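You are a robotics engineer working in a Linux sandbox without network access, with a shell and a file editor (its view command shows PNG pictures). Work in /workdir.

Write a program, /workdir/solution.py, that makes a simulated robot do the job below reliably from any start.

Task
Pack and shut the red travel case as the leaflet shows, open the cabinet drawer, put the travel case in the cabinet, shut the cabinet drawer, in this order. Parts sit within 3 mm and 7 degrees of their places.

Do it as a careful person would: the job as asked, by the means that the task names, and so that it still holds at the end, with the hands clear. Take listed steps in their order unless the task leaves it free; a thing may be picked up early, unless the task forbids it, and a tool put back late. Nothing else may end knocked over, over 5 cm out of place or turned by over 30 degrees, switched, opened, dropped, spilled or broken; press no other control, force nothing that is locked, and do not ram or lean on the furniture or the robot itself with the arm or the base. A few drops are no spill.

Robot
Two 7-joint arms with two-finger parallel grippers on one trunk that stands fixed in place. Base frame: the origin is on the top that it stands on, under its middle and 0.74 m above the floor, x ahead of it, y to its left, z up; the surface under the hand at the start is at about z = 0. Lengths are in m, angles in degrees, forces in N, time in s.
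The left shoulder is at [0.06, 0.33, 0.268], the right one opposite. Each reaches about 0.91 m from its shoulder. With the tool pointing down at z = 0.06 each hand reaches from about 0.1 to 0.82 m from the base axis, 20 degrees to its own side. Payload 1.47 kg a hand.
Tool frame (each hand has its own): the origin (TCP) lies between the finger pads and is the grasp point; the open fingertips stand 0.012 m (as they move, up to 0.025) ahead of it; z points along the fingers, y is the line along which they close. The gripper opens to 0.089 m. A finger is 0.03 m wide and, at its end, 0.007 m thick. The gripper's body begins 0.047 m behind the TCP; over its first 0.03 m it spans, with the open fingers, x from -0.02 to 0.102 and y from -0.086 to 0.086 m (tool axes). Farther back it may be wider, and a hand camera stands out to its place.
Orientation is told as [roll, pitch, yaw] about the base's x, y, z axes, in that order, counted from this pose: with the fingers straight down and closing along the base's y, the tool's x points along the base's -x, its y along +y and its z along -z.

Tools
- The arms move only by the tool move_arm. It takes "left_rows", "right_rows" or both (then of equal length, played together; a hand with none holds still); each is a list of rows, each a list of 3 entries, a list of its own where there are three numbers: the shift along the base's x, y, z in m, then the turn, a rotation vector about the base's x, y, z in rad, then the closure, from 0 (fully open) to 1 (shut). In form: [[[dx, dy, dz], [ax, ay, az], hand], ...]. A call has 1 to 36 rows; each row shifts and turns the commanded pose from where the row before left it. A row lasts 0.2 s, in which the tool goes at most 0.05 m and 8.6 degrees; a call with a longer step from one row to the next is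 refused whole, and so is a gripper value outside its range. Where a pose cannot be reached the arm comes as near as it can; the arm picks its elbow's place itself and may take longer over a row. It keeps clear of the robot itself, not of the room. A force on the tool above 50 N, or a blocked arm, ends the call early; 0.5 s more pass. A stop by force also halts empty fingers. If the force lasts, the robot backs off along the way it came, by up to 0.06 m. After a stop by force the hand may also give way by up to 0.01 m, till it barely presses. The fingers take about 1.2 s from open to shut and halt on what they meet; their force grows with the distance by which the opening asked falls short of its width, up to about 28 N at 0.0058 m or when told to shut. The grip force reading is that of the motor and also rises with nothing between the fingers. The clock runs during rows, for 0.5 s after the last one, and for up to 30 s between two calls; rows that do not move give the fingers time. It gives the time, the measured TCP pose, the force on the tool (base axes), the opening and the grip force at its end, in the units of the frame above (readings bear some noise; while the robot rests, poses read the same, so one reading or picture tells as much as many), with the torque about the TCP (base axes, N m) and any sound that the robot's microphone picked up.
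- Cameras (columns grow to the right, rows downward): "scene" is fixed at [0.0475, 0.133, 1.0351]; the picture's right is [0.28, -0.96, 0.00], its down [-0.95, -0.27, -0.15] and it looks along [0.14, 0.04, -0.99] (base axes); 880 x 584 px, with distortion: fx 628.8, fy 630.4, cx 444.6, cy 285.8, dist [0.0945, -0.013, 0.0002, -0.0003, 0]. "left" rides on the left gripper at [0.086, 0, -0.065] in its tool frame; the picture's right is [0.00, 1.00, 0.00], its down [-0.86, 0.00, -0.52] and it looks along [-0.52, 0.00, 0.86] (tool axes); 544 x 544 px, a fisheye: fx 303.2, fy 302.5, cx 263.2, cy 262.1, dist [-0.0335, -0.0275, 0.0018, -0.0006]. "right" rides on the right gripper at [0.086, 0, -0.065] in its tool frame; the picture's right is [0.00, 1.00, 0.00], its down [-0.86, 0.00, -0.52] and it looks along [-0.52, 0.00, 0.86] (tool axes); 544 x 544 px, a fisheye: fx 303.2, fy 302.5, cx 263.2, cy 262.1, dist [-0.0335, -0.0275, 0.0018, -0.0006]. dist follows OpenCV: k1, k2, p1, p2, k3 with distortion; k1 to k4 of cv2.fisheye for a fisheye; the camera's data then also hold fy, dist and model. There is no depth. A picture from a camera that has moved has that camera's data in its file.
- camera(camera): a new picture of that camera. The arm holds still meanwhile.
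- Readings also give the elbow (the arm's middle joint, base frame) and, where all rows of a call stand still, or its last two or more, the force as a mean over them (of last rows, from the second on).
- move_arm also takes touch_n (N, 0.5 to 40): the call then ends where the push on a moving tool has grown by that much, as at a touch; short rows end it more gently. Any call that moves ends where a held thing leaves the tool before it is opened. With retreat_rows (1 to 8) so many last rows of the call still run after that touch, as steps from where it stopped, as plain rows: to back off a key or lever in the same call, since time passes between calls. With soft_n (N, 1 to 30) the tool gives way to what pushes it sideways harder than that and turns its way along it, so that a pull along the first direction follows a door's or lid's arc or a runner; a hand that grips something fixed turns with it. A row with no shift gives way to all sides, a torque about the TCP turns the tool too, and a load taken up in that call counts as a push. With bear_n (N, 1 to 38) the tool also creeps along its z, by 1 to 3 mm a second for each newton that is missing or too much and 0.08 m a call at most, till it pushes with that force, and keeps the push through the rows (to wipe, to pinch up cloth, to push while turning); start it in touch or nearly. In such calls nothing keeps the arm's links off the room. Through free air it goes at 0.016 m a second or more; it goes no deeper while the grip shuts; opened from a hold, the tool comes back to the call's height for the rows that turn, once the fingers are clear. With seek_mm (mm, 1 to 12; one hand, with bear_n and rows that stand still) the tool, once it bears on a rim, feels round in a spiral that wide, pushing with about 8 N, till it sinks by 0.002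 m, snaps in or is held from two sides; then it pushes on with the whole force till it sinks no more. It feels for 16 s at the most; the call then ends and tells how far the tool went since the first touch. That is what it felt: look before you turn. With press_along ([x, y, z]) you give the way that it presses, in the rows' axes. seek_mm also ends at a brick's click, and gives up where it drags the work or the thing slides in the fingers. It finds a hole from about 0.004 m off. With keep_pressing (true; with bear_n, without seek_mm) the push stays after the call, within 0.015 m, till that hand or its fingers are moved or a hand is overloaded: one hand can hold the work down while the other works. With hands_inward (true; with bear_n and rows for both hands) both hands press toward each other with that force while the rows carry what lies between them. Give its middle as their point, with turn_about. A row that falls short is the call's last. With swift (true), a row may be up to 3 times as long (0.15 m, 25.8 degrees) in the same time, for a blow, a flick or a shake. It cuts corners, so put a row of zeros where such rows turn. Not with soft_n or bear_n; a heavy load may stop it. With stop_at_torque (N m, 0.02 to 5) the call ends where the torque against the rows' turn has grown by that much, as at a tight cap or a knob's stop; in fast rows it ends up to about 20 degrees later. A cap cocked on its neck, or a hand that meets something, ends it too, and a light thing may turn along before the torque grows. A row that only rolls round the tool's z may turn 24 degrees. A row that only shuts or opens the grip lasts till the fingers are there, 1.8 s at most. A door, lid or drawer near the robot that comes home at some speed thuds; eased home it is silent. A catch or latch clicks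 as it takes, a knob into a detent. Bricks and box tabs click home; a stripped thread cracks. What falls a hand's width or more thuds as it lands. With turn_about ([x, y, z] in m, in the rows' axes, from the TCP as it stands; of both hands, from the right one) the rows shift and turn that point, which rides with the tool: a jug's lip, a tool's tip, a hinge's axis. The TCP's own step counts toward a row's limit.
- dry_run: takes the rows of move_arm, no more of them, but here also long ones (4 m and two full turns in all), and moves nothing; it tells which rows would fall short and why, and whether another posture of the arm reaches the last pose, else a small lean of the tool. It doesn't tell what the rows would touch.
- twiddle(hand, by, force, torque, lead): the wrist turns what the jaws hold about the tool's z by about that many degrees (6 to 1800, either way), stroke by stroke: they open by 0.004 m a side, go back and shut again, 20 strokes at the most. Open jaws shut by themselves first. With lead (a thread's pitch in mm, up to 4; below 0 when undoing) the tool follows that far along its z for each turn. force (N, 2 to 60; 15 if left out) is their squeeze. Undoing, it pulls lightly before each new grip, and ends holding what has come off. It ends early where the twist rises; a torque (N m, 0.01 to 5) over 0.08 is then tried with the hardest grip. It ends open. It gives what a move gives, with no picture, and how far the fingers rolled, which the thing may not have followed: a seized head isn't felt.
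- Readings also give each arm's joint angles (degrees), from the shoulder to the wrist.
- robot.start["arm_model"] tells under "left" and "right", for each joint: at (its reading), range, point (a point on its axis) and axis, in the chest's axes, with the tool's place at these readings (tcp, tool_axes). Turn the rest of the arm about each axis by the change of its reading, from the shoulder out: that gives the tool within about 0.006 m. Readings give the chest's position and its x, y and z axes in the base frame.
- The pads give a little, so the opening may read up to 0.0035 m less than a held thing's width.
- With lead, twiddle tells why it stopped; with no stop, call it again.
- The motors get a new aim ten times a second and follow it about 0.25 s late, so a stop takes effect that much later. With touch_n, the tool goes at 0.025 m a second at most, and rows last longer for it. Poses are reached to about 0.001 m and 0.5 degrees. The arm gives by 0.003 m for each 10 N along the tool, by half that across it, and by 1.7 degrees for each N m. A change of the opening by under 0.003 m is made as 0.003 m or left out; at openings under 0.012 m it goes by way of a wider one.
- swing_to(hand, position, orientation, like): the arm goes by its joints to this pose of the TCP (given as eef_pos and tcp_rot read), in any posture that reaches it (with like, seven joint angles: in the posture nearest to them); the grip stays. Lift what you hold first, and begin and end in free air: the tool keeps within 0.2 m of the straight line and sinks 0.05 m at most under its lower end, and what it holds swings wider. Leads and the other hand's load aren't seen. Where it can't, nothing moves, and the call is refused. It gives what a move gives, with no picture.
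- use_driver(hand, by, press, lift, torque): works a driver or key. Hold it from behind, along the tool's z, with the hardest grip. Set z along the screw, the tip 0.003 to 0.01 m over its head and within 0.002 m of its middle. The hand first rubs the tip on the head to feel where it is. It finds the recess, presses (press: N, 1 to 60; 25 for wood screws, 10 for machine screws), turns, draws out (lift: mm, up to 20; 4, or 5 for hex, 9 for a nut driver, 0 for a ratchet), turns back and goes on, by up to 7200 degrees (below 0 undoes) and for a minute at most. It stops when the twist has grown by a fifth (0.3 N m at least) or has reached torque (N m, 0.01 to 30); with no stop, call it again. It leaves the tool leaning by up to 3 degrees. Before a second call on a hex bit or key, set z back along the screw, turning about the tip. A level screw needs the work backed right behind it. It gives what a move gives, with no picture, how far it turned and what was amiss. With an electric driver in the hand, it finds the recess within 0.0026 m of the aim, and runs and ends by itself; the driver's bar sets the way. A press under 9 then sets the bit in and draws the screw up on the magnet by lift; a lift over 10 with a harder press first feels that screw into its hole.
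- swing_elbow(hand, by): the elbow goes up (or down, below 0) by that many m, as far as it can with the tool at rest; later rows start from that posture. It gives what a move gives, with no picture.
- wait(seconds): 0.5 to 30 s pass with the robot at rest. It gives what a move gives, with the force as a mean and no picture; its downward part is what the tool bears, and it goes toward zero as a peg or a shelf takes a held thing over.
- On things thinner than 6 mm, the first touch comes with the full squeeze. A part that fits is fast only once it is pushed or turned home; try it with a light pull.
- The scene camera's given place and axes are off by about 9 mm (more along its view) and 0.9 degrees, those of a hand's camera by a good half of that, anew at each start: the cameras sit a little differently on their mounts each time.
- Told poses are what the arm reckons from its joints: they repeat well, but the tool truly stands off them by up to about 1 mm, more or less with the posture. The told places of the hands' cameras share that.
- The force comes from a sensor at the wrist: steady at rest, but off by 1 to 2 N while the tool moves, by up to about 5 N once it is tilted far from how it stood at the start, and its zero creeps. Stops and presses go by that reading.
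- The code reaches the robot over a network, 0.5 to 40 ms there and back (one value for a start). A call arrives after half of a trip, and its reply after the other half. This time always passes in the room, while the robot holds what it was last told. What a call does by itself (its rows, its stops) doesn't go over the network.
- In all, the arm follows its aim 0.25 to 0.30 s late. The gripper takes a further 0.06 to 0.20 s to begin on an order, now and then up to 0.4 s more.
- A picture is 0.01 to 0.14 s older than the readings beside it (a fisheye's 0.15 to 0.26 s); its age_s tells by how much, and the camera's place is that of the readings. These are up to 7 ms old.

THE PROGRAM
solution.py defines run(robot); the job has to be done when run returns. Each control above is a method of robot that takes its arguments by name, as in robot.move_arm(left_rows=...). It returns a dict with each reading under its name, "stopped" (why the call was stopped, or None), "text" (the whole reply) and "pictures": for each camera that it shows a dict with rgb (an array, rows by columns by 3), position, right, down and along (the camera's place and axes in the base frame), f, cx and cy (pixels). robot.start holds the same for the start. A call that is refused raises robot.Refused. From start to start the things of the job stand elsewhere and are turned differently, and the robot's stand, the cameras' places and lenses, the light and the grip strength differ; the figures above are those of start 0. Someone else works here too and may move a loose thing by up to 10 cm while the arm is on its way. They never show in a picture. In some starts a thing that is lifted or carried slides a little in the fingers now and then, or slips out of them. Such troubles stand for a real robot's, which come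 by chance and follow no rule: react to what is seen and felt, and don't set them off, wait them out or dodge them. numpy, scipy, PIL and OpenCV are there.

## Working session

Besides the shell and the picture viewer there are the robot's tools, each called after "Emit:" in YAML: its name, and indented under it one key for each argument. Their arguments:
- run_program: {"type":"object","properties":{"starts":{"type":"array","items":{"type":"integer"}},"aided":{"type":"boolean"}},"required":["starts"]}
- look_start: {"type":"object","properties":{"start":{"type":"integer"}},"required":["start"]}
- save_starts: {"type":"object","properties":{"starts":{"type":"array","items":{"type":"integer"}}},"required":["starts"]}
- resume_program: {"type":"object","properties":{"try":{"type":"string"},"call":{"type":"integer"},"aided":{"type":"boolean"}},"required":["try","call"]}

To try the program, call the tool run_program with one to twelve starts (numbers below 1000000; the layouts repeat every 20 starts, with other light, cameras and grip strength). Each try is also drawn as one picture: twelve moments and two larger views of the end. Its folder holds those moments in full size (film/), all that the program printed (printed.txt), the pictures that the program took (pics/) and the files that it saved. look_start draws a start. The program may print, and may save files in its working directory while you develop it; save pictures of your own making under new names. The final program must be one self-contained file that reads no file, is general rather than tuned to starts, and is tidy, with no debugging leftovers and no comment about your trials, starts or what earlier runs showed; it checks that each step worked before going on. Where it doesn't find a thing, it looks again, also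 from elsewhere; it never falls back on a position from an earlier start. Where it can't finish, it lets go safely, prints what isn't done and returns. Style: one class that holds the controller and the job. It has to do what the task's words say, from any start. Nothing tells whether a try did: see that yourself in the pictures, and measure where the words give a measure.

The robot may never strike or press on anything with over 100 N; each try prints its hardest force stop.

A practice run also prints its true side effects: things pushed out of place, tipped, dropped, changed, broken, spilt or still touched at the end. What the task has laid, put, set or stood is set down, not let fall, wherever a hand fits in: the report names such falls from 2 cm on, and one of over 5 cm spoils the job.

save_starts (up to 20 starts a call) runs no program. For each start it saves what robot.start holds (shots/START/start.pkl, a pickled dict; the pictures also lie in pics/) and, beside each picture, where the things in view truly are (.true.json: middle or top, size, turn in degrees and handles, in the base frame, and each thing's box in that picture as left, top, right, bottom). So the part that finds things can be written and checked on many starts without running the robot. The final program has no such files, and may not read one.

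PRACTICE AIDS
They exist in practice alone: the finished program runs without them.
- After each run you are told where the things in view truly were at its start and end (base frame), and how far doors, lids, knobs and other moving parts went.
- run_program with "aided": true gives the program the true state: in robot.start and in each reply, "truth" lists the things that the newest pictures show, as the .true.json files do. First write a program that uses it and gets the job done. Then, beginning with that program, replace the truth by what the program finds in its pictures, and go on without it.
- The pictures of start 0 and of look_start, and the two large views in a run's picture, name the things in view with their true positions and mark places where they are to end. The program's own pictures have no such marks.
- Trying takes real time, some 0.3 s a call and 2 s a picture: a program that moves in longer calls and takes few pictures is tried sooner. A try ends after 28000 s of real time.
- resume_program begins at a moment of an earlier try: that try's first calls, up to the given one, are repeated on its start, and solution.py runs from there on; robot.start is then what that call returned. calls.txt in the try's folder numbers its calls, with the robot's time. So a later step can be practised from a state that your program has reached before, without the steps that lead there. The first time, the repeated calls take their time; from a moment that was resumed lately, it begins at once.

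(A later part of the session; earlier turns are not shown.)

View /workdir/runs/002_start1/pics/000_scene.png

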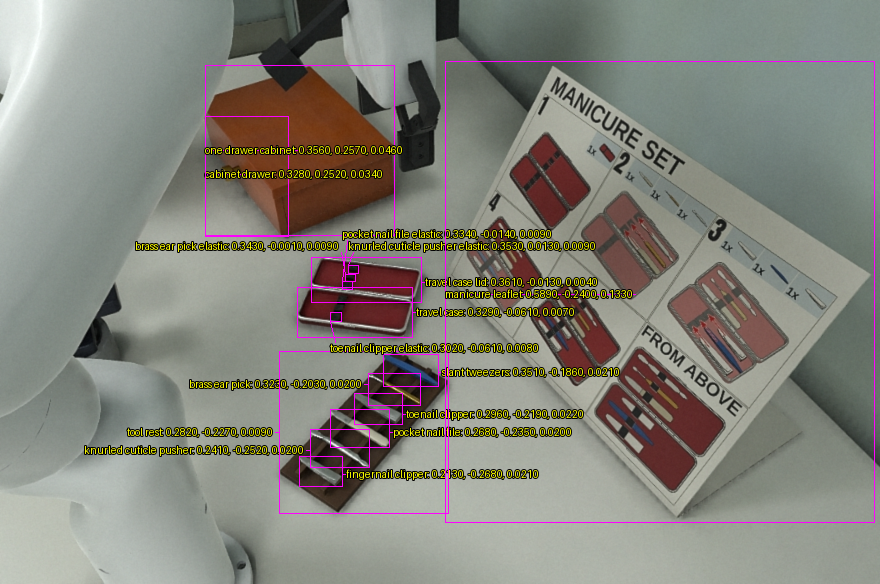

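```bash
cd /workdir; ls -R runs; python3 -c "
import json,pickle,numpy as np
for i in range(20):
    T={}
    for c in ['scene','left','right']:
        for t in json.load(open(f'shots/{i}/pics/000_{c}.true.json'))['things']: T[t['name']]=t
    c=T['travel case']; y=np.radians(c['yaw']); R=np.array([[np.cos(y),np.sin(y)],[-np.sin(y),np.cos(y)]])
    print(i,[ (R@(np.array(v['centre'][:2])-c['centre'][:2])*1000).round().astype(int).tolist() for k,v in sorted(T.items()) if 'elastic' in k], [k for k in T if 'elastic' not in k and k not in ['travel case', 'knurled cuticle pusher', 'brass ear pick', 'pocket nail file', 'fingernail clipper', 'slant tweezers', 'toenail clipper', 'manicure leaflet', 'one drawer cabinet','cabinet drawer']])
    c=T['pocket nail file']; y=np.radians(c['yaw']); R=np.array([[np.cos(y),np.sin(y)],[-np.sin(y),np.cos(y)]])
    print('   ',[ ((R@(np.array(T[k]['centre'][:2])-c['centre'][:2])*1000).round().astype(int).tolist(), T[k]['yaw']-c['yaw']) for k in ['fingernail clipper','knurled cuticle pusher','toenail clipper','brass ear pick','slant tweezers']])
print(sorted(T))
"
```

```text
runs:
002_start1

runs/002_start1:
pics

runs/002_start1/pics:
000_left.json
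000_left.png
000_right.json
000_right.png
000_scene.json
000_scene.png
0 [[-22, 58], [-22, 17], [-22, 75], [-22, 42], [-22, 2], [-22, -15]] []
    [([0, -64], 0.0), ([0, -33], 0.0), ([0, 32], 0.0), ([0, 64], 0.0), ([0, 95], 0.0)]
1 [[-23, 57], [-23, 74], [-23, 41], [-22, -15]] ['travel case lid', 'tool rest']
    [([0, -64], 0.0), ([1, -32], 0.0), ([1, 32], 0.0), ([1, 64], 0.0), ([1, 96], 0.0)]
2 [[-22, 58], [-22, 17], [-22, 42], [-22, 1], [-22, -16]] ['tool rest']
    [([0, -64], 0.0), ([0, -32], 0.0), ([0, 31], 0.0), ([0, 64], 0.0), ([-1, 96], 0.0)]
3 [[-21, 58], [-21, 17], [-21, 42], [-21, 2], [-21, -16]] ['tool rest', 'travel case lid']
    [([-1, -65], 0.0), ([-1, -32], 0.0), ([0, 31], 0.0), ([0, 64], 0.0), ([1, 96], 0.0)]
4 [[-22, 58], [-22, 17], [-22, 74], [-22, 42]] ['tool rest', 'travel case lid']
    [([1, -64], 0.0), ([0, -32], 0.0), ([0, 32], 0.0), ([0, 64], 0.0), ([-1, 96], 0.0)]
5 [[-23, 58], [-22, 17], [-22, 41], [-22, 1], [-22, -15]] ['tool rest', 'travel case lid']
    [([0, -64], 0.0), ([1, -32], 0.0), ([0, 32], 0.0), ([1, 64], 0.0), ([0, 96], 0.0)]
6 [[-22, 58], [-22, 16], [-22, 75], [-22, 42]] ['travel case lid', 'tool rest']
    [([0, -64], 0.0), ([0, -31], 0.0), ([0, 32], 0.0), ([0, 65], 0.0), ([0, 96], 0.0)]
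7 [[-22, 58], [-22, 17], [-23, 42], [-22, 1], [-22, -15]] ['tool rest']
    [([0, -64], 0.0), ([-1, -32], 0.0), ([0, 32], 0.0), ([0, 64], 0.0), ([0, 96], 0.0)]
8 [[-22, 58], [-22, 18], [-21, 75], [-21, 42], [-23, 1]] ['travel case lid']
    [([0, -64], 0.0), ([0, -31], 0.0), ([0, 32], 0.0), ([0, 64], 0.0), ([0, 97], 0.0)]
9 [[-23, 58], [-23, 17], [-23, 74], [-23, 41], [-22, 1], [-22, -15]] []
    [([0, -64], 0.0), ([0, -32], 0.0), ([0, 32], 0.0), ([0, 64], 0.0), ([0, 96], 0.0)]
10 [[-22, 58], [-22, 75], [-22, 42], [-22, 1], [-22, -16]] ['tool rest', 'travel case lid']
    [([0, -63], 0.0), ([0, -32], 0.0), ([0, 32], 0.0), ([0, 64], 0.0), ([1, 96], 0.0)]
11 [[-22, 58], [-21, 17], [-22, 75], [-22, 42], [-22, 1]] ['travel case lid']
    [([1, -64], 0.0), ([0, -32], 0.0), ([0, 31], 0.0), ([0, 63], 0.0), ([0, 96], 0.0)]
12 [[-22, 58], [-22, 17], [-23, 74], [-22, 41]] ['tool rest', 'travel case lid']
    [([0, -65], 0.0), ([0, -32], 0.0), ([0, 32], 0.0), ([1, 64], 0.0), ([0, 96], 0.0)]
13 [[-22, 58], [-22, 74], [-22, 41], [-22, -16]] ['tool rest', 'travel case lid']
    [([0, -64], 0.0), ([0, -32], 0.0), ([0, 32], 0.0), ([0, 64], 0.0), ([0, 96], 0.0)]
14 [[-22, 58], [-22, 17], [-22, 75], [-22, 41], [-22, 1]] ['tool rest', 'travel case lid']
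    [([-1, -64], 0.0), ([0, -32], 0.0), ([-1, 32], 0.0), ([-1, 64], 0.0), ([-1, 96], 0.0)]
15 [[-21, 58], [-22, 16], [-22, 74], [-21, 41]] ['travel case lid', 'tool rest']
    [([0, -64], 0.0), ([0, -32], 0.0), ([0, 33], 0.0), ([-1, 65], 0.0), ([-1, 96], 0.0)]
16 [[-22, 57], [-22, 16], [-23, 74], [-22, 41]] ['travel case lid', 'tool rest']
    [([-1, -64], 0.0), ([0, -32], 0.0), ([0, 32], 0.0), ([0, 64], 0.0), ([0, 96], 0.0)]
17 [[-21, 58], [-21, 18], [-21, 75], [-22, 42]] ['tool rest', 'travel case lid']
    [([-2, -64], 0.0), ([0, -32], 0.0), ([0, 32], 0.0), ([0, 64], 0.0), ([0, 97], 0.0)]
18 [[-22, 58], [-22, 17], [-22, 42], [-22, 1], [-22, -16]] ['tool rest']
    [([0, -64], 0.0), ([0, -32], 0.0), ([0, 32], 0.0), ([0, 64], 0.0), ([0, 96], 0.0)]
19 [[-23, 17], [-22, 42], [-23, 1], [-23, -16]] ['tool rest', 'travel case lid']
    [([1, -64], 0.0), ([0, -32], 0.0), ([0, 32], 0.0), ([-1, 64], 0.0), ([0, 96], 0.0)]
['brass ear pick', 'cabinet drawer', 'fingernail clipper', 'fingernail clipper elastic', 'knurled cuticle pusher', 'manicure leaflet', 'one drawer cabinet', 'pocket nail file', 'pocket nail file elastic', 'slant tweezers', 'slant tweezers elastic', 'toenail clipper', 'toenail clipper elastic', 'tool rest', 'travel case', 'travel case lid']
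```

```bash
cd /workdir; mkdir -p dev; cat > dev/base.py <<'EOF'
import numpy as np, cv2, json, pickle
from scipy.spatial.transform import Rotation as Rot
R0=np.diag([-1.,1.,-1.])
def Rz(a): return Rot.from_euler('z',a,degrees=True).as_matrix()
def Ry(a): return Rot.from_euler('y',a,degrees=True).as_matrix()
def Rx(a): return Rot.from_euler('x',a,degrees=True).as_matrix()
def ori(yaw,pitch=0,roll=0): return Rz(yaw)@Ry(pitch)@Rx(roll)@R0
np.set_printoptions(precision=4,suppress=True,linewidth=200)
class B:
    def __init__(s,robot):
        s.r=robot; s.s=robot.start; s.T={}; s.n=0
        s.grip={h:float(np.clip(1-s.s[h+'_finger_gap']/0.0888,0,1)) for h in ('left','right')}
        s.upd(s.s)
    def upd(s,r):
        s.s=r
        t=r.get('truth')
        if t:
            if isinstance(t,dict) and 'things' in t: t=t['things']
            for x in t: s.T[x['name']]=x
        return r
    def pose(s,h):
        return np.array(s.s[h+'_eef_pos']), Rot.from_euler('xyz',s.s[h+'_tcp_rot'],degrees=True).as_matrix()@R0
    def show(s,h,tag=''):
        r=s.s
        print(tag,'t=%.1f'%r['time'],h,r[h+'_eef_pos'],r[h+'_tcp_rot'],'F',r[h+'_ft_force'],'T',r[h+'_wrist_torque'],'gap',r[h+'_finger_gap'],r[h+'_grasp_force'],'stop',r['stopped'])
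    def rows(s,h,p,R,g,step,astep=8):
        p0,Ra=s.pose(h)
        p=p0 if p is None else np.array(p,float)
        rv=Rot.from_matrix(R@Ra.T).as_rotvec() if R is not None else np.zeros(3)
        n=int(max(1,np.ceil(np.linalg.norm(p-p0)/step),np.ceil(np.degrees(np.linalg.norm(rv))/astep)))
        return [[((p-p0)/n).tolist(),(rv/n).tolist(),g]]*n
    def go(s,h,p=None,R=None,g=None,step=0.045,tail=0,**k):
        if g is not None: s.grip[h]=g
        rows=s.rows(h,p,R,s.grip[h],step)+[[[0,0,0],[0,0,0],s.grip[h]]]*tail
        for i in range(0,len(rows),36):
            r=s.upd(s.r.move_arm(**{h+'_rows':rows[i:i+36]},**k))
            if r['stopped']: break
        return r
    def setgrip(s,h,g):
        s.grip[h]=g
        return s.upd(s.r.move_arm(**{h+'_rows':[[[0,0,0],[0,0,0],g]]}))
    def pic(s,c,name=None):
        r=s.upd(s.r.camera(camera=c)); p=r['pictures'][c]
        if name:
            pickle.dump({'pic':p,'state':{k:v for k,v in r.items() if k!='pictures'}},open(name+'.pkl','wb'))
        return p
EOF
cat > dev/e1.py <<'EOF'
def run(robot):
    b=B(robot); h='right'
    print(list(robot.start.keys())); print(robot.start['truth'])
    c=b.T['travel case']; cy=c['yaw']; cc=np.array(c['centre'])
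    mid=cc+Rz(cy)@[0,0.029,0]
    r=b.go('left',[0.3,0.4,0.3])
    print(r['text']); print(list(r.keys()), list(r['pictures'].keys()))
    def look(pt,yaw,d,pitch=31,name=None):
        R=ori(yaw,pitch)
        al=R@np.array([-0.52,0,0.86]); cam=np.array(pt)-al*d
        b.go(h,cam-R@np.array([0.086,0,-0.065]),R,tail=1); b.show(h,name); b.pic(h,name)
    look(mid,cy,0.25,name='case_far')
    look(mid,cy,0.15,name='case_top')
    look(mid+Rz(cy)@[-0.022,0,0],cy,0.11,pitch=0,name='case_obl')
    look(mid+Rz(cy)@[-0.022,0,0.0],cy,0.09,pitch=-30,name='case_low')
    look(mid,cy,0.25,name='case_far2')
    look(mid,cy+90,0.15,name='case_top2')
    look(mid+[0,0,0.0],cy+90,0.10,pitch=-25,name='case_side')
    f=b.T['pocket nail file']; fy=f['yaw']; m=np.array(f['centre'])+Rz(fy)@[0,0.016,0]
    look(mid,cy+90,0.25,name='case_far3')
    look(m,fy+90,0.25,name='rack_far')
    look(m,fy,0.2,name='rack_far2')
    look(m+Rz(fy)@[0,0.048,0],fy,0.14,name='rack_a')
    look(m+Rz(fy)@[0,-0.048,0],fy,0.14,name='rack_b')
    look(m+Rz(fy)@[0,0.048,0],fy,0.11,pitch=-20,name='rack_c')
    look(m+Rz(fy)@[0,-0.048,0],fy,0.11,pitch=-20,name='rack_d')
    look(m,fy+90,0.3,name='rack_far3')
    print(b.s['text'])
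    print(b.T)
EOF
cat dev/base.py dev/e1.py > solution.py
```

```text
(no output)
```

Emit:
run_program:
  starts: [1]
  aided: true

```text
start 1: the program crashed; ended at 4 s after 3 calls; force stops 0; side effects: none; picture: runs/003_start1/film.png
truly, at the start (base frame, m): travel case middle [0.329, -0.061, 0.007], turned -35.0 degrees; knurled cuticle pusher middle [0.241, -0.252, 0.02], turned -59.0 degrees; brass ear pick middle [0.323, -0.203, 0.02], turned -59.0 degrees; pocket nail file middle [0.268, -0.235, 0.02], turned -59.0 degrees; fingernail clipper middle [0.213, -0.268, 0.021], turned -59.0 degrees; slant tweezers middle [0.351, -0.186, 0.021], turned -59.0 degrees; toenail clipper middle [0.296, -0.219, 0.022], turned -59.0 degrees; cabinet drawer middle [0.328, 0.252, 0.034], slid to 0.0 (shut 0.0, open 0.135); one drawer cabinet middle [0.356, 0.257, 0.046], turned -81.0 degrees; knurled cuticle pusher elastic middle [0.353, 0.013, 0.009], slid to -0.0 (shut 0.0, open 0.004); brass ear pick elastic middle [0.343, -0.001, 0.009], slid to -0.0 (shut 0.0, open 0.004); travel case lid middle [0.361, -0.013, 0.004], turned to 180.0 degrees (shut 0.0, open 180.0); pocket nail file elastic middle [0.334, -0.014, 0.009], slid to -0.0 (shut 0.0, open 0.004); tool rest middle [0.282, -0.227, 0.009], turned -59.0 degrees; toenail clipper elastic middle [0.302, -0.061, 0.008], slid to -0.0 (shut 0.0, open 0.004); manicure leaflet middle [0.589, -0.24, 0.133], turned -81.0 degrees
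truly, at the end (base frame, m): travel case middle [0.329, -0.061, 0.007], turned -35.0 degrees; knurled cuticle pusher middle [0.241, -0.252, 0.02], turned -59.0 degrees; brass ear pick middle [0.323, -0.203, 0.02], turned -59.0 degrees; pocket nail file middle [0.268, -0.235, 0.02], turned -59.0 degrees; fingernail clipper middle [0.213, -0.268, 0.021], turned -59.0 degrees; slant tweezers middle [0.351, -0.186, 0.021], turned -59.0 degrees; toenail clipper middle [0.296, -0.219, 0.022], turned -59.0 degrees; cabinet drawer middle [0.328, 0.252, 0.034], slid to 0.0 (shut 0.0, open 0.135); travel case lid middle [0.361, -0.013, 0.004], turned to 180.0 degrees (shut 0.0, open 180.0); pocket nail file elastic middle [0.334, -0.014, 0.009], slid to -0.0 (shut 0.0, open 0.004); fingernail clipper elastic middle [0.32, -0.034, 0.007], slid to -0.0 (shut 0.0, open 0.004); brass ear pick elastic middle [0.343, -0.001, 0.009], slid to -0.0 (shut 0.0, open 0.004); slant tweezers elastic middle [0.311, -0.047, 0.007], slid to -0.0 (shut 0.0, open 0.004); knurled cuticle pusher elastic middle [0.353, 0.013, 0.009], slid to -0.0 (shut 0.0, open 0.004); toenail clipper elastic middle [0.302, -0.061, 0.008], slid to -0.0 (shut 0.0, open 0.004); tool rest middle [0.282, -0.227, 0.009], turned -59.0 degrees
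truly, parts that move: cabinet drawer slides from 0 (shut) to 135 (open) mm: 0 at the start, 0 to 0 on the way, 0 at the end; knurled cuticle pusher elastic slides from 0 (shut) to 4 (open) mm: -0 at the start, -0 to -0 on the way, -0 at the end; brass ear pick elastic slides from 0 (shut) to 4 (open) mm: -0 at the start, -0 to -0 on the way, -0 at the end; travel case lid turns from 0 (shut) to 180 (open) degrees: 180 at the start, 180 to 180 on the way, 180 at the end; pocket nail file elastic slides from 0 (shut) to 4 (open) mm: -0 at the start, -0 to -0 on the way, -0 at the end; toenail clipper elastic slides from 0 (shut) to 4 (open) mm: -0 at the start, -0 to -0 on the way, -0 at the end; slant tweezers elastic slides from 0 (shut) to 4 (open) mm: -0 at the start, -0 to -0 on the way, -0 at the end; fingernail clipper elastic slides from 0 (shut) to 4 (open) mm: -0 at the start, -0 to -0 on the way, -0 at the end
.0, 'shut_open': [0.0, 0.004]}, {'name': 'manicure leaflet', 'centre': [0.589, -0.24, 0.133], 'size': [0.42, 0.193, 0.265], 'yaw': -81.0, 'tilt': 0, 'foot_top_z': [0.0, 0.265]}]
time: 2.1
left_eef_pos: [0.2994, 0.4005, 0.2999]
left_tcp_rot: [-0.1, -0.1, 0.0]
left_ft_force: [0.1, -0.1, -0.1]
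left_wrist_torque: [0.02, 0.02, -0.01]
left_finger_gap: 0.0888
left_grasp_force: 0.1
left_joint angles: [36.3, -58.8, -31.8, 140.8, -26.8, 93.3, -163.2]
left_elbow: [-0.1071, 0.487, 0.458]
right_eef_pos: [0.3575, -0.1597, 0.3348]
right_tcp_rot: [0.0, 0.0, 0.0]
right_ft_force: [0.0, 0.0, 0.0]
right_wrist_torque: [-0.01, -0.01, 0.01]
right_finger_gap: 0.0888
right_grasp_force: 0.1
right_joint angles: [59.3, -29.2, -22.4, 124.4, -10.8, 83.0, -139.2]
right_elbow: [0.0259, -0.4269, 0.548]
left joints allow a turn about the tool's z of: [80.0, -360.0]
chest position: [-0.0001, -0.0001, 0.2682]
chest axes: [[1.0, 0.0001, 0.0], [-0.0001, 1.0, 0.0], [0.0, 0.0, 1.0]]
['stopped', 'text', 'time', 'left_eef_pos', 'left_tcp_rot', 'left_ft_force', 'left_wrist_torque', 'left_finger_gap', 'left_grasp_force', 'left_joint angles', 'left_elbow', 'right_eef_pos', 'right_tcp_rot', 'right_ft_force', 'right_wrist_torque', 'right_finger_gap', 'right_grasp_force', 'right_joint angles', 'right_elbow', "left joints allow a turn about the tool's z of", 'chest position', 'chest axes', 'truth', 'pictures'] []
case_far t=4.1 right [0.3778, -0.06, 0.1587] [0.0, 30.9, -35.0] F [-0.1, 0.3, 0.1] T [0.0, -0.03, -0.01] gap 0.0888 0.0 stop None
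Traceback (most recent call last):
  File "solution.py", line 59, in run
    look(mid,cy,0.15,name='case_top')
    ~~~~^^^^^^^^^^^^^^^^^^^^^^^^^^^^^
  File "solution.py", line 57, in look
    b.go(h,cam-R@np.array([0.086,0,-0.065]),R,tail=1); b.show(h,name); b.pic(h,name)
    ~~~~^^^^^^^^^^^^^^^^^^^^^^^^^^^^^^^^^^^^^^^^^^^^^
  File "solution.py", line 34, in go
    rows=s.rows(h,p,R,s.grip[h],step)+[[[0,0,0],[0,0,0],s.grip[h]]]*tail
         ~~~~~~^^^^^^^^^^^^^^^^^^^^^^
  File "solution.py", line 27, in rows
    p0,Ra=s.pose(h)
          ~~~~~~^^^
  File "solution.py", line 22, in pose
    return np.array(s.s[h+'_eef_pos']), Rot.from_euler('xyz',s.s[h+'_tcp_rot'],degrees=True).as_matrix()@R0
                    ~~~^^^^^^^^^^^^^^
KeyError: 'right_eef_pos'
```

```bash
cd /workdir; python3 - <<'EOF'
s=open('dev/base.py').read()
s=s.replace("        s.s=r\n","        if 'left_eef_pos' in r: s.s=r\n")
s=s.replace("{k:v for k,v in r.items() if k!='pictures'}","{k:v for k,v in s.s.items() if k!='pictures'},'truth':dict(s.T)")
open('dev/base.py','w').write(s)
s=open('dev/e1.py').read()
s=s.replace("    print(list(robot.start.keys())); print(robot.start['truth'])\n","").replace("    print(r['text']); print(list(r.keys()), list(r['pictures'].keys()))\n","").replace("    print(b.s['text'])\n    print(b.T)\n","")
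s=s.replace("0.09,pitch=-30","0.10,pitch=-25")
open('dev/e1.py','w').write(s)
EOF
cat dev/base.py dev/e1.py > solution.py
```

```text
(no output)
```

Emit:
run_program:
  starts: [1]
  aided: true

```text
start 1: the program ran to its end; ended at 34 s after 31 calls; force stops 0; side effects: none; picture: runs/004_start1/film.png
truly, at the start (base frame, m): travel case middle [0.329, -0.061, 0.007], turned -35.0 degrees; knurled cuticle pusher middle [0.241, -0.252, 0.02], turned -59.0 degrees; brass ear pick middle [0.323, -0.203, 0.02], turned -59.0 degrees; pocket nail file middle [0.268, -0.235, 0.02], turned -59.0 degrees; fingernail clipper middle [0.213, -0.268, 0.021], turned -59.0 degrees; slant tweezers middle [0.351, -0.186, 0.021], turned -59.0 degrees; toenail clipper middle [0.296, -0.219, 0.022], turned -59.0 degrees; cabinet drawer middle [0.328, 0.252, 0.034], slid to 0.0 (shut 0.0, open 0.135); one drawer cabinet middle [0.356, 0.257, 0.046], turned -81.0 degrees; knurled cuticle pusher elastic middle [0.353, 0.013, 0.009], slid to -0.0 (shut 0.0, open 0.004); brass ear pick elastic middle [0.343, -0.001, 0.009], slid to -0.0 (shut 0.0, open 0.004); travel case lid middle [0.361, -0.013, 0.004], turned to 180.0 degrees (shut 0.0, open 180.0); pocket nail file elastic middle [0.334, -0.014, 0.009], slid to -0.0 (shut 0.0, open 0.004); tool rest middle [0.282, -0.227, 0.009], turned -59.0 degrees; toenail clipper elastic middle [0.302, -0.061, 0.008], slid to -0.0 (shut 0.0, open 0.004); manicure leaflet middle [0.589, -0.24, 0.133], turned -81.0 degrees
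truly, at the end (base frame, m): travel case middle [0.329, -0.061, 0.007], turned -35.0 degrees; knurled cuticle pusher middle [0.241, -0.252, 0.02], turned -59.0 degrees; brass ear pick middle [0.323, -0.203, 0.02], turned -59.0 degrees; pocket nail file middle [0.268, -0.235, 0.02], turned -59.0 degrees; fingernail clipper middle [0.213, -0.268, 0.021], turned -59.0 degrees; slant tweezers middle [0.351, -0.186, 0.021], turned -59.0 degrees; toenail clipper middle [0.296, -0.219, 0.022], turned -59.0 degrees; cabinet drawer middle [0.328, 0.252, 0.034], slid to 0.0 (shut 0.0, open 0.135); tool rest middle [0.282, -0.227, 0.009], turned -59.0 degrees; toenail clipper elastic middle [0.302, -0.061, 0.008], slid to -0.0 (shut 0.0, open 0.004); slant tweezers elastic middle [0.311, -0.047, 0.007], slid to -0.0 (shut 0.0, open 0.004); fingernail clipper elastic middle [0.32, -0.034, 0.007], slid to -0.0 (shut 0.0, open 0.004); pocket nail file elastic middle [0.334, -0.014, 0.009], slid to -0.0 (shut 0.0, open 0.004); travel case lid middle [0.361, -0.013, 0.004], turned to 180.0 degrees (shut 0.0, open 180.0); one drawer cabinet middle [0.356, 0.257, 0.046], turned -81.0 degrees; brass ear pick elastic middle [0.343, -0.001, 0.009], slid to -0.0 (shut 0.0, open 0.004)
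truly, parts that move: cabinet drawer slides from 0 (shut) to 135 (open) mm: 0 at the start, 0 to 0 on the way, 0 at the end; knurled cuticle pusher elastic slides from 0 (shut) to 4 (open) mm: -0 at the start, -0 to -0 on the way, -0 at the end; brass ear pick elastic slides from 0 (shut) to 4 (open) mm: -0 at the start, -0 to -0 on the way, -0 at the end; travel case lid turns from 0 (shut) to 180 (open) degrees: 180 at the start, 180 to 180 on the way, 180 at the end; pocket nail file elastic slides from 0 (shut) to 4 (open) mm: -0 at the start, -0 to -0 on the way, -0 at the end; toenail clipper elastic slides from 0 (shut) to 4 (open) mm: -0 at the start, -0 to -0 on the way, -0 at the end; slant tweezers elastic slides from 0 (shut) to 4 (open) mm: -0 at the start, -0 to -0 on the way, -0 at the end; fingernail clipper elastic slides from 0 (shut) to 4 (open) mm: -0 at the start, -0 to -0 on the way, -0 at the end
case_far t=4.1 right [0.3778, -0.06, 0.1587] [0.0, 30.9, -35.0] F [-0.1, 0.3, 0.1] T [0.0, -0.03, -0.01] gap 0.0888 0.0 stop None
case_top t=5.5 right [0.3791, -0.0604, 0.0569] [0.0, 30.9, -35.0] F [-0.1, -0.1, -0.1] T [0.03, -0.01, -0.01] gap 0.0888 0.0 stop None
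case_obl t=7.0 right [0.3508, -0.0413, 0.0368] [0.0, 0.2, -34.8] F [-0.1, 0.0, -0.1] T [0.0, -0.02, 0.0] gap 0.0888 0.1 stop None
case_low t=8.6 right [0.3454, -0.0366, 0.0398] [0.1, -25.0, -35.1] F [0.0, 0.2, -0.4] T [-0.04, -0.03, -0.01] gap 0.0888 0.0 stop None
case_far2 t=10.9 right [0.3786, -0.0601, 0.1595] [-0.1, 31.0, -35.1] F [-0.2, -0.1, -0.3] T [0.05, -0.01, -0.03] gap 0.0888 0.0 stop None
case_top2 t=14.0 right [0.3694, -0.0045, 0.0571] [0.1, 31.1, 55.0] F [0.2, -0.1, 0.0] T [0.01, 0.0, -0.02] gap 0.0888 0.0 stop None
case_side t=16.6 right [0.357, -0.0199, 0.0398] [0.1, -25.3, 54.9] F [-0.2, 0.0, -0.3] T [0.03, -0.03, -0.01] gap 0.0888 0.0 stop None
case_far3 t=19.2 right [0.3691, -0.0042, 0.1586] [0.0, 31.1, 55.0] F [0.1, 0.1, -0.1] T [-0.02, 0.0, -0.02] gap 0.0888 0.1 stop None
rack_far t=21.1 right [0.3151, -0.206, 0.1712] [0.1, 31.1, 31.0] F [0.1, 0.0, 0.0] T [-0.01, -0.01, -0.02] gap 0.0888 0.0 stop None
rack_far2 t=24.2 right [0.3013, -0.2611, 0.1205] [-0.3, 31.0, -59.3] F [-0.1, -0.2, -0.2] T [0.05, 0.0, -0.03] gap 0.0888 0.0 stop None
rack_a t=25.4 right [0.3434, -0.2363, 0.0605] [0.1, 31.2, -58.8] F [-0.2, -0.2, -0.2] T [0.06, -0.04, -0.03] gap 0.0888 0.1 stop None
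rack_b t=26.7 right [0.2619, -0.2853, 0.0609] [0.0, 30.8, -59.0] F [-0.1, -0.2, -0.3] T [0.06, 0.0, -0.02] gap 0.0888 0.0 stop None
rack_c t=28.9 right [0.3316, -0.2166, 0.0578] [0.1, -20.0, -59.0] F [-0.2, 0.0, -0.4] T [-0.03, -0.05, 0.01] gap 0.0888 0.0 stop None
rack_d t=30.2 right [0.2498, -0.2662, 0.0571] [0.1, -19.9, -59.0] F [0.1, 0.3, -0.2] T [-0.05, 0.0, 0.0] gap 0.0888 0.0 stop None
rack_far3 t=33.5 right [0.3159, -0.2068, 0.2211] [-0.2, 31.0, 31.1] F [0.0, 0.0, 0.0] T [-0.02, -0.02, -0.01] gap 0.0888 0.0 stop None
```

```bash
cd /workdir; ls runs/004_start1 runs/004_start1/pics; cat runs/004_start1/calls.txt | head -5 | cut -c1-300; cat > dev/vis.py <<'EOF'
import numpy as np, cv2, pickle, glob, json
def load(p):
    d=pickle.load(open(p,'rb')); return d
def mont(ims,cols,name,scale=1,labels=None):
    ims=[im if im.ndim==3 else np.dstack([im]*3) for im in ims]
    H=max(i.shape[0] for i in ims); W=max(i.shape[1] for i in ims)
    out=[]
    for k,im in enumerate(ims):
        o=np.zeros((H,W,3),np.uint8); o[:im.shape[0],:im.shape[1]]=np.clip(im,0,255)
        if scale!=1: o=cv2.resize(o,None,fx=scale,fy=scale,interpolation=cv2.INTER_CUBIC if scale>1 else cv2.INTER_AREA)
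        if labels: cv2.putText(o,str(labels[k]),(3,14),0,0.5,(255,255,0),1)
        out.append(o)
    while len(out)%cols: out.append(out[0]*0)
    m=np.vstack([np.hstack(out[r:r+cols]) for r in range(0,len(out),cols)])
    cv2.imwrite(name,m[:,:,::-1])
EOF
python3 -c "
import sys; sys.path.insert(0,'dev')
from vis import *
n=['case_top','case_obl','case_low','case_side']
mont([load(f'runs/004_start1/{k}.pkl')['pic']['rgb'][60:440] for k in n],2,'v/a.png',1.6)
"
```

```text
runs/004_start1:
calls.txt
case_far.pkl
case_far2.pkl
case_far3.pkl
case_low.pkl
case_obl.pkl
case_side.pkl
case_top.pkl
case_top2.pkl
film
film.png
pics
printed.txt
rack_a.pkl
rack_b.pkl
rack_c.pkl
rack_d.pkl
rack_far.pkl
rack_far2.pkl
rack_far3.pkl
solution.py

runs/004_start1/pics:
000_left.json
000_left.png
000_right.json
000_right.png
000_scene.json
000_scene.png
003_right.json
003_right.png
006_right.json
006_right.png
008_right.json
008_right.png
010_right.json
010_right.png
013_right.json
013_right.png
015_right.json
015_right.png
018_right.json
018_right.png
020_right.json
020_right.png
022_right.json
022_right.png
025_right.json
025_right.png
027_right.json
027_right.png
029_right.json
029_right.png
031_right.json
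031_right.png
034_right.json
034_right.png
036_right.json
036_right.png
1 2.1 s move_arm
2 4.1 s move_arm
3 4.1 s camera
4 5.5 s move_arm
5 5.5 s camera
```

View /workdir/v/a.png

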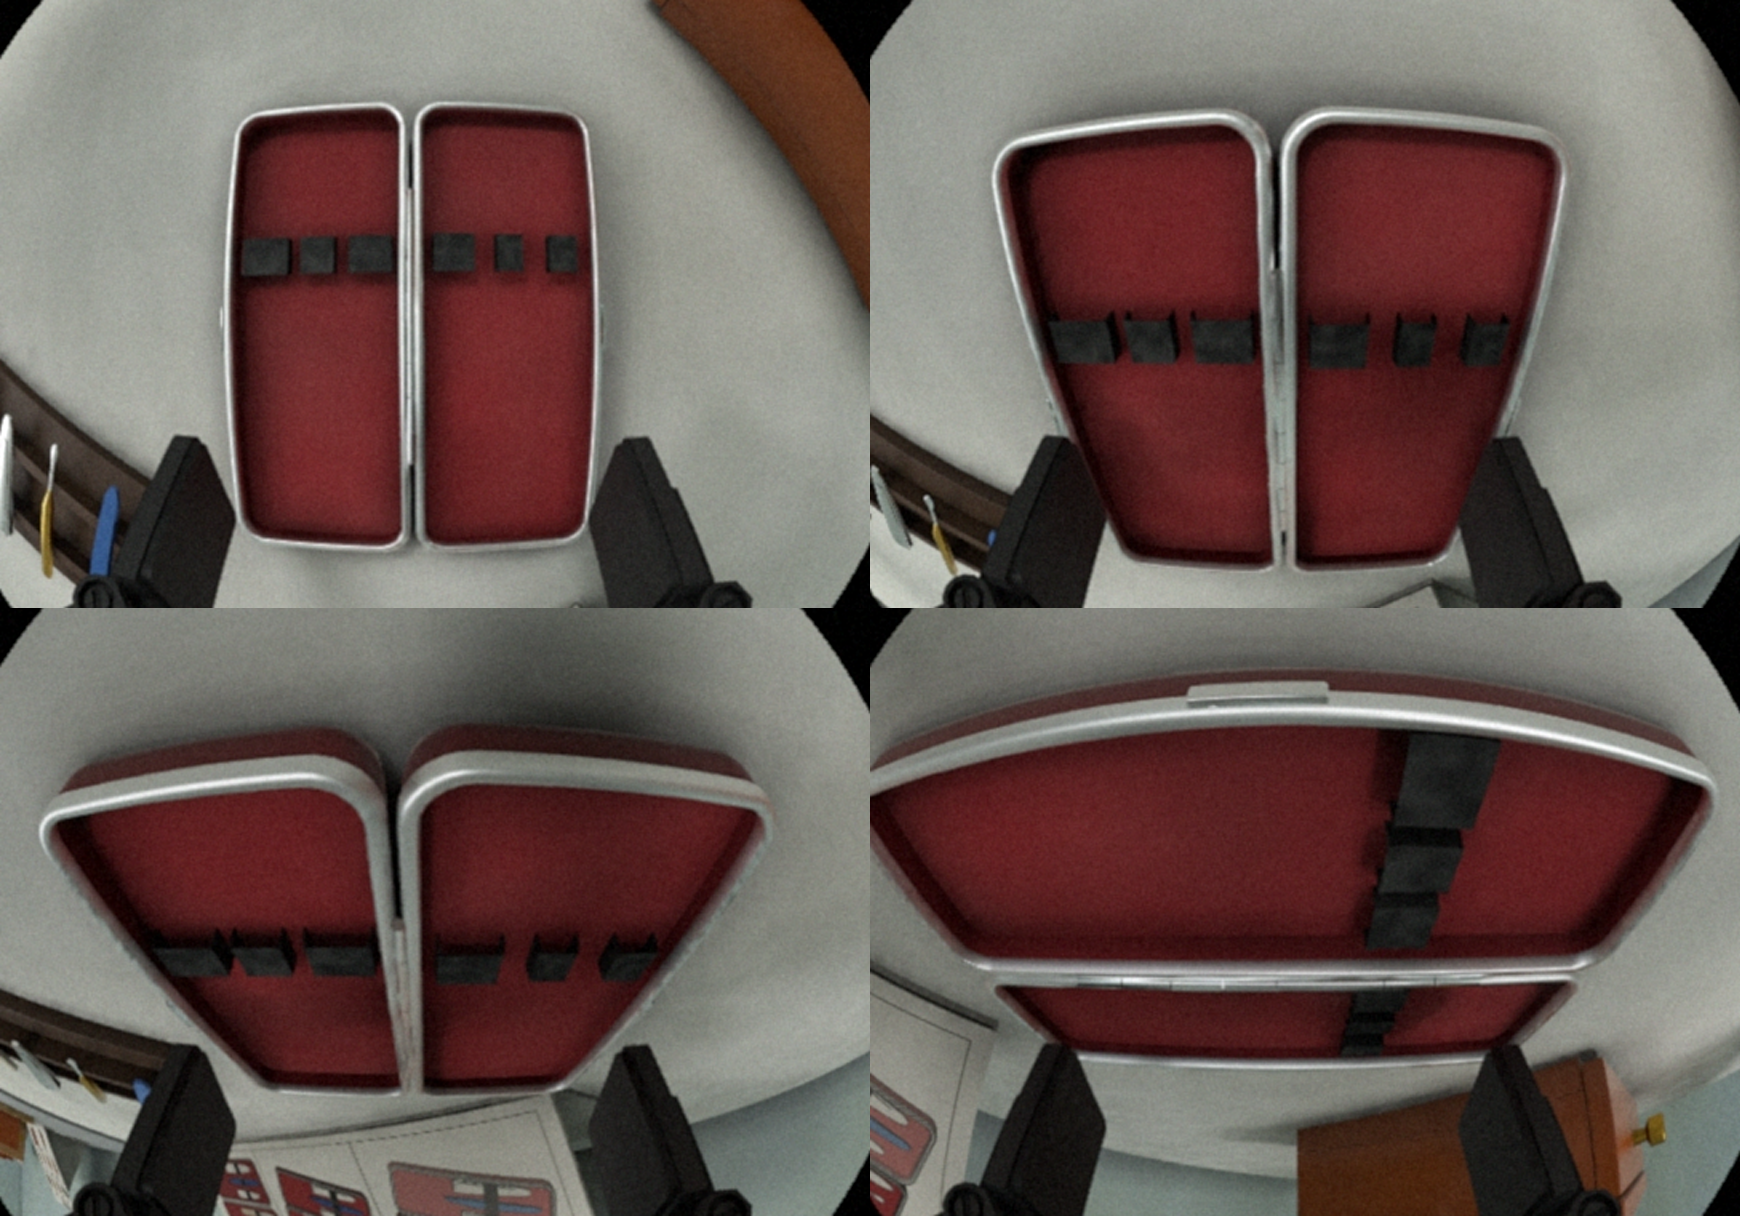

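```bash
cd /workdir; python3 -c "
import sys; sys.path.insert(0,'dev')
from vis import *
n=['rack_a','rack_b','rack_c','rack_d']
mont([load(f'runs/004_start1/{k}.pkl')['pic']['rgb'][130:400,110:420] for k in n],2,'v/a.png',2.6)
"
```

```text
(no output)
```

View /workdir/v/a.png

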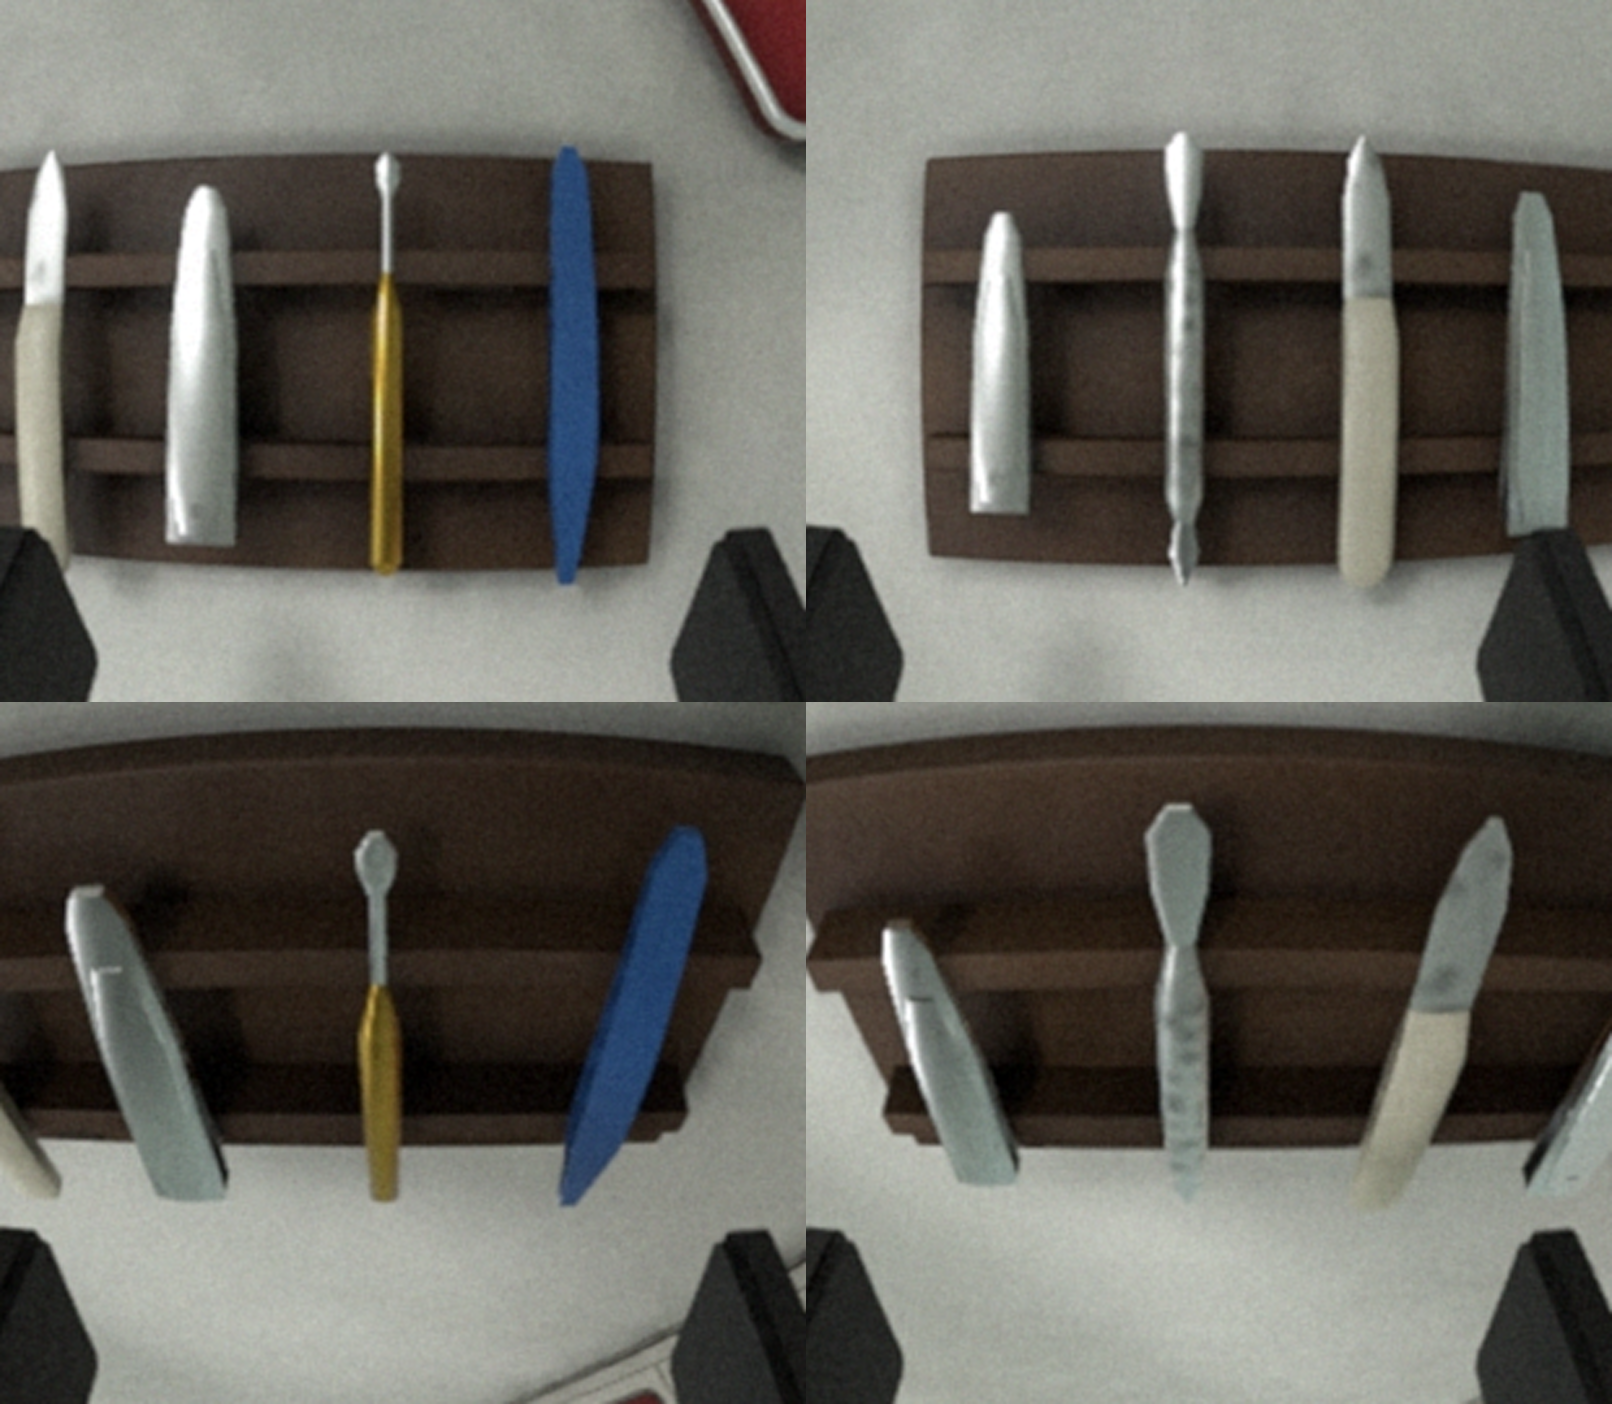

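```bash
cd /workdir; cat > dev/e2.py <<'EOF'
def run(robot):
    b=B(robot); h='right'
    r=b.go('left',[0.3,0.3,0.3])
    def look(pt,yaw,d,pitch=31,name=None,h='right'):
        R=ori(yaw,pitch)
        al=R@np.array([-0.52,0,0.86]); cam=np.array(pt)-al*d
        b.go(h,cam-R@np.array([0.086,0,-0.065]),R,tail=1)
        if name: b.pic(h,name)
    L=b.T['manicure leaflet']; ly=L['yaw']; lc=np.array(L['centre']); lc[2]=0
    def lp(u,v): return lc+Rz(ly)@[u,-0.0965+v*np.sin(np.radians(28)),v*np.cos(np.radians(28))]
    look(lp(0,0.2),ly+90,0.27,-20)
    look(lp(0,0.14),ly+90,0.25,-28,'leaf_all')
    look(lp(0.135,0.20),ly+90,0.15,-28,'leaf_3')
    look(lp(0.0,0.20),ly+90,0.15,-28,'leaf_2')
    look(lp(-0.135,0.075),ly+90,0.15,-25,'leaf_4')
    look(lp(0.0,0.075),ly+90,0.15,-25,'leaf_5')
    look(lp(0.135,0.065),ly+90,0.15,-25,'leaf_6')
    look(lp(0.135,0.065),ly+90,0.135,-25,'leaf_6b')
    look(lp(0.135,0.065),ly+90,0.14,-15,'leaf_6c')
    look(lp(0.135,0.2),ly+90,0.25,-15)
    f=b.T['pocket nail file']; fy=f['yaw']; m=np.array(f['centre'])
    for i,y in enumerate([-64,-32,0,32,64,96]):
        look(m+Rz(fy)@[0,y/1000,0.0],fy+90,0.085,-30,'side%d'%i)
    b.go(h,b.pose(h)[0]+[0,0,0.1])
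    p=np.array([0.2,0.05,0.06])
    b.go(h,p+[0,0,0.1],ori(0))
    for g in [0,0.5,0.7,0.8,0.9,1.0]:
        b.go(h,p-[0,0,0.028],ori(0)); b.setgrip(h,g)
        b.go(h,p-[0,0,0.056],step=0.001,touch_n=2); b.show(h,'touch %.2f'%g)
        b.go(h,p-[0,0,0.028]); b.pic(h,'fing%d'%(g*100))
    b.go(h,p+[0,0,0.02],ori(0)); b.setgrip(h,0.9)
    look([0.2,0.05,0.07],-90,0.25,-30,None,'left')
    look([0.2,0.05,0.07],-90,0.2,-40,'ext1','left')
    b.go(h,None,ori(90)); b.pic('left','ext2')
    b.go(h,None,ori(45)); b.pic('left','ext3')
EOF
cat dev/base.py dev/e2.py > solution.py
```

```text
(no output)
```

Emit:
run_program:
  starts: [1]
  aided: true

```text
start 1: the program ran to its end; ended at 72 s after 72 calls; force stops 0; side effects: none; picture: runs/005_start1/film.png
truly, at the start (base frame, m): travel case middle [0.329, -0.061, 0.007], turned -35.0 degrees; knurled cuticle pusher middle [0.241, -0.252, 0.02], turned -59.0 degrees; brass ear pick middle [0.323, -0.203, 0.02], turned -59.0 degrees; pocket nail file middle [0.268, -0.235, 0.02], turned -59.0 degrees; fingernail clipper middle [0.213, -0.268, 0.021], turned -59.0 degrees; slant tweezers middle [0.351, -0.186, 0.021], turned -59.0 degrees; toenail clipper middle [0.296, -0.219, 0.022], turned -59.0 degrees; cabinet drawer middle [0.328, 0.252, 0.034], slid to 0.0 (shut 0.0, open 0.135); one drawer cabinet middle [0.356, 0.257, 0.046], turned -81.0 degrees; knurled cuticle pusher elastic middle [0.353, 0.013, 0.009], slid to -0.0 (shut 0.0, open 0.004); brass ear pick elastic middle [0.343, -0.001, 0.009], slid to -0.0 (shut 0.0, open 0.004); travel case lid middle [0.361, -0.013, 0.004], turned to 180.0 degrees (shut 0.0, open 180.0); pocket nail file elastic middle [0.334, -0.014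, 0.009], slid to -0.0 (shut 0.0, open 0.004); tool rest middle [0.282, -0.227, 0.009], turned -59.0 degrees; toenail clipper elastic middle [0.302, -0.061, 0.008], slid to -0.0 (shut 0.0, open 0.004); manicure leaflet middle [0.589, -0.24, 0.133], turned -81.0 degrees
truly, at the end (base frame, m): travel case middle [0.329, -0.061, 0.007], turned -35.0 degrees; knurled cuticle pusher middle [0.241, -0.252, 0.02], turned -59.0 degrees; brass ear pick middle [0.323, -0.203, 0.02], turned -59.0 degrees; pocket nail file middle [0.268, -0.235, 0.02], turned -59.0 degrees; fingernail clipper middle [0.213, -0.268, 0.021], turned -59.0 degrees; slant tweezers middle [0.351, -0.186, 0.021], turned -59.0 degrees; toenail clipper middle [0.296, -0.219, 0.022], turned -59.0 degrees; cabinet drawer middle [0.328, 0.252, 0.034], slid to 0.0 (shut 0.0, open 0.135); fingernail clipper elastic middle [0.32, -0.034, 0.007], slid to -0.0 (shut 0.0, open 0.004); slant tweezers elastic middle [0.311, -0.047, 0.007], slid to -0.0 (shut 0.0, open 0.004); pocket nail file elastic middle [0.334, -0.014, 0.009], slid to -0.0 (shut 0.0, open 0.004); toenail clipper elastic middle [0.302, -0.061, 0.008], slid to -0.0 (shut 0.0, open 0.004); brass ear pick elastic middle [0.343, -0.001, 0.009], slid to -0.0 (shut 0.0, open 0.004); knurled cuticle pusher elastic middle [0.353, 0.013, 0.009], slid to -0.0 (shut 0.0, open 0.004); travel case lid middle [0.361, -0.013, 0.004], turned to 180.0 degrees (shut 0.0, open 180.0); one drawer cabinet middle [0.356, 0.257, 0.046], turned -81.0 degrees
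truly, parts that move: cabinet drawer slides from 0 (shut) to 135 (open) mm: 0 at the start, 0 to 0 on the way, 0 at the end; knurled cuticle pusher elastic slides from 0 (shut) to 4 (open) mm: -0 at the start, -0 to -0 on the way, -0 at the end; brass ear pick elastic slides from 0 (shut) to 4 (open) mm: -0 at the start, -0 to -0 on the way, -0 at the end; travel case lid turns from 0 (shut) to 180 (open) degrees: 180 at the start, 180 to 180 on the way, 180 at the end; pocket nail file elastic slides from 0 (shut) to 4 (open) mm: -0 at the start, -0 to -0 on the way, -0 at the end; toenail clipper elastic slides from 0 (shut) to 4 (open) mm: -0 at the start, -0 to -0 on the way, -0 at the end; slant tweezers elastic slides from 0 (shut) to 4 (open) mm: -0 at the start, -0 to -0 on the way, -0 at the end; fingernail clipper elastic slides from 0 (shut) to 4 (open) mm: -0 at the start, -0 to -0 on the way, -0 at the end
touch 0.00 t=35.7 right [0.2003, 0.05, 0.0123] [0.0, -0.1, -0.1] F [0.0, 0.1, 0.5] T [-0.01, -0.02, -0.01] gap 0.0888 0.2 stop stopped in row 22 (right hand): the force on the tool changed by as much as was asked; the commanded pose now lies on the row's line, as far along as the tool got
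touch 0.50 t=41.5 right [0.2001, 0.0504, 0.0236] [0.1, -0.1, 0.4] F [0.0, -0.2, 0.3] T [0.03, -0.03, 0.0] gap 0.0448 0.2 stop stopped in row 11 (right hand): the force on the tool changed by as much as was asked; the commanded pose now lies on the row's line, as far along as the tool got
touch 0.70 t=47.0 right [0.2003, 0.0502, 0.0254] [-0.2, 0.6, -0.2] F [-0.1, -0.3, 0.4] T [0.03, -0.04, 0.01] gap 0.0263 0.0 stop stopped in row 8 (right hand): the force on the tool changed by as much as was asked; the commanded pose now lies on the row's line, as far along as the tool got
touch 0.80 t=51.9 right [0.1995, 0.05, 0.0254] [0.0, 0.0, -0.2] F [0.0, -0.1, 0.2] T [0.01, -0.01, 0.01] gap 0.0176 0.2 stop stopped in row 9 (right hand): the force on the tool changed by as much as was asked; the commanded pose now lies on the row's line, as far along as the tool got
touch 0.90 t=56.4 right [0.1998, 0.0505, 0.0253] [0.0, 0.0, 0.4] F [-0.1, -0.1, 0.1] T [0.02, -0.02, 0.0] gap 0.0092 0.0 stop stopped in row 8 (right hand): the force on the tool changed by as much as was asked; the commanded pose now lies on the row's line, as far along as the tool got
touch 1.00 t=61.3 right [0.2001, 0.0497, 0.0245] [0.0, 0.0, -0.1] F [-0.3, -0.2, 0.4] T [0.01, -0.04, -0.01] gap 0.0 19.5 stop stopped in row 10 (right hand): the force on the tool changed by as much as was asked; the commanded pose now lies on the row's line, as far along as the tool got
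```

```bash
cd /workdir; python3 -c "
import sys; sys.path.insert(0,'dev')
from vis import *
n=['leaf_2','leaf_3','leaf_4','leaf_6b']
mont([load(f'runs/005_start1/{k}.pkl')['pic']['rgb'][110:410,90:440][::-1,::-1] for k in n],2,'v/a.png',2.2)
"
```

```text
(no output)
```

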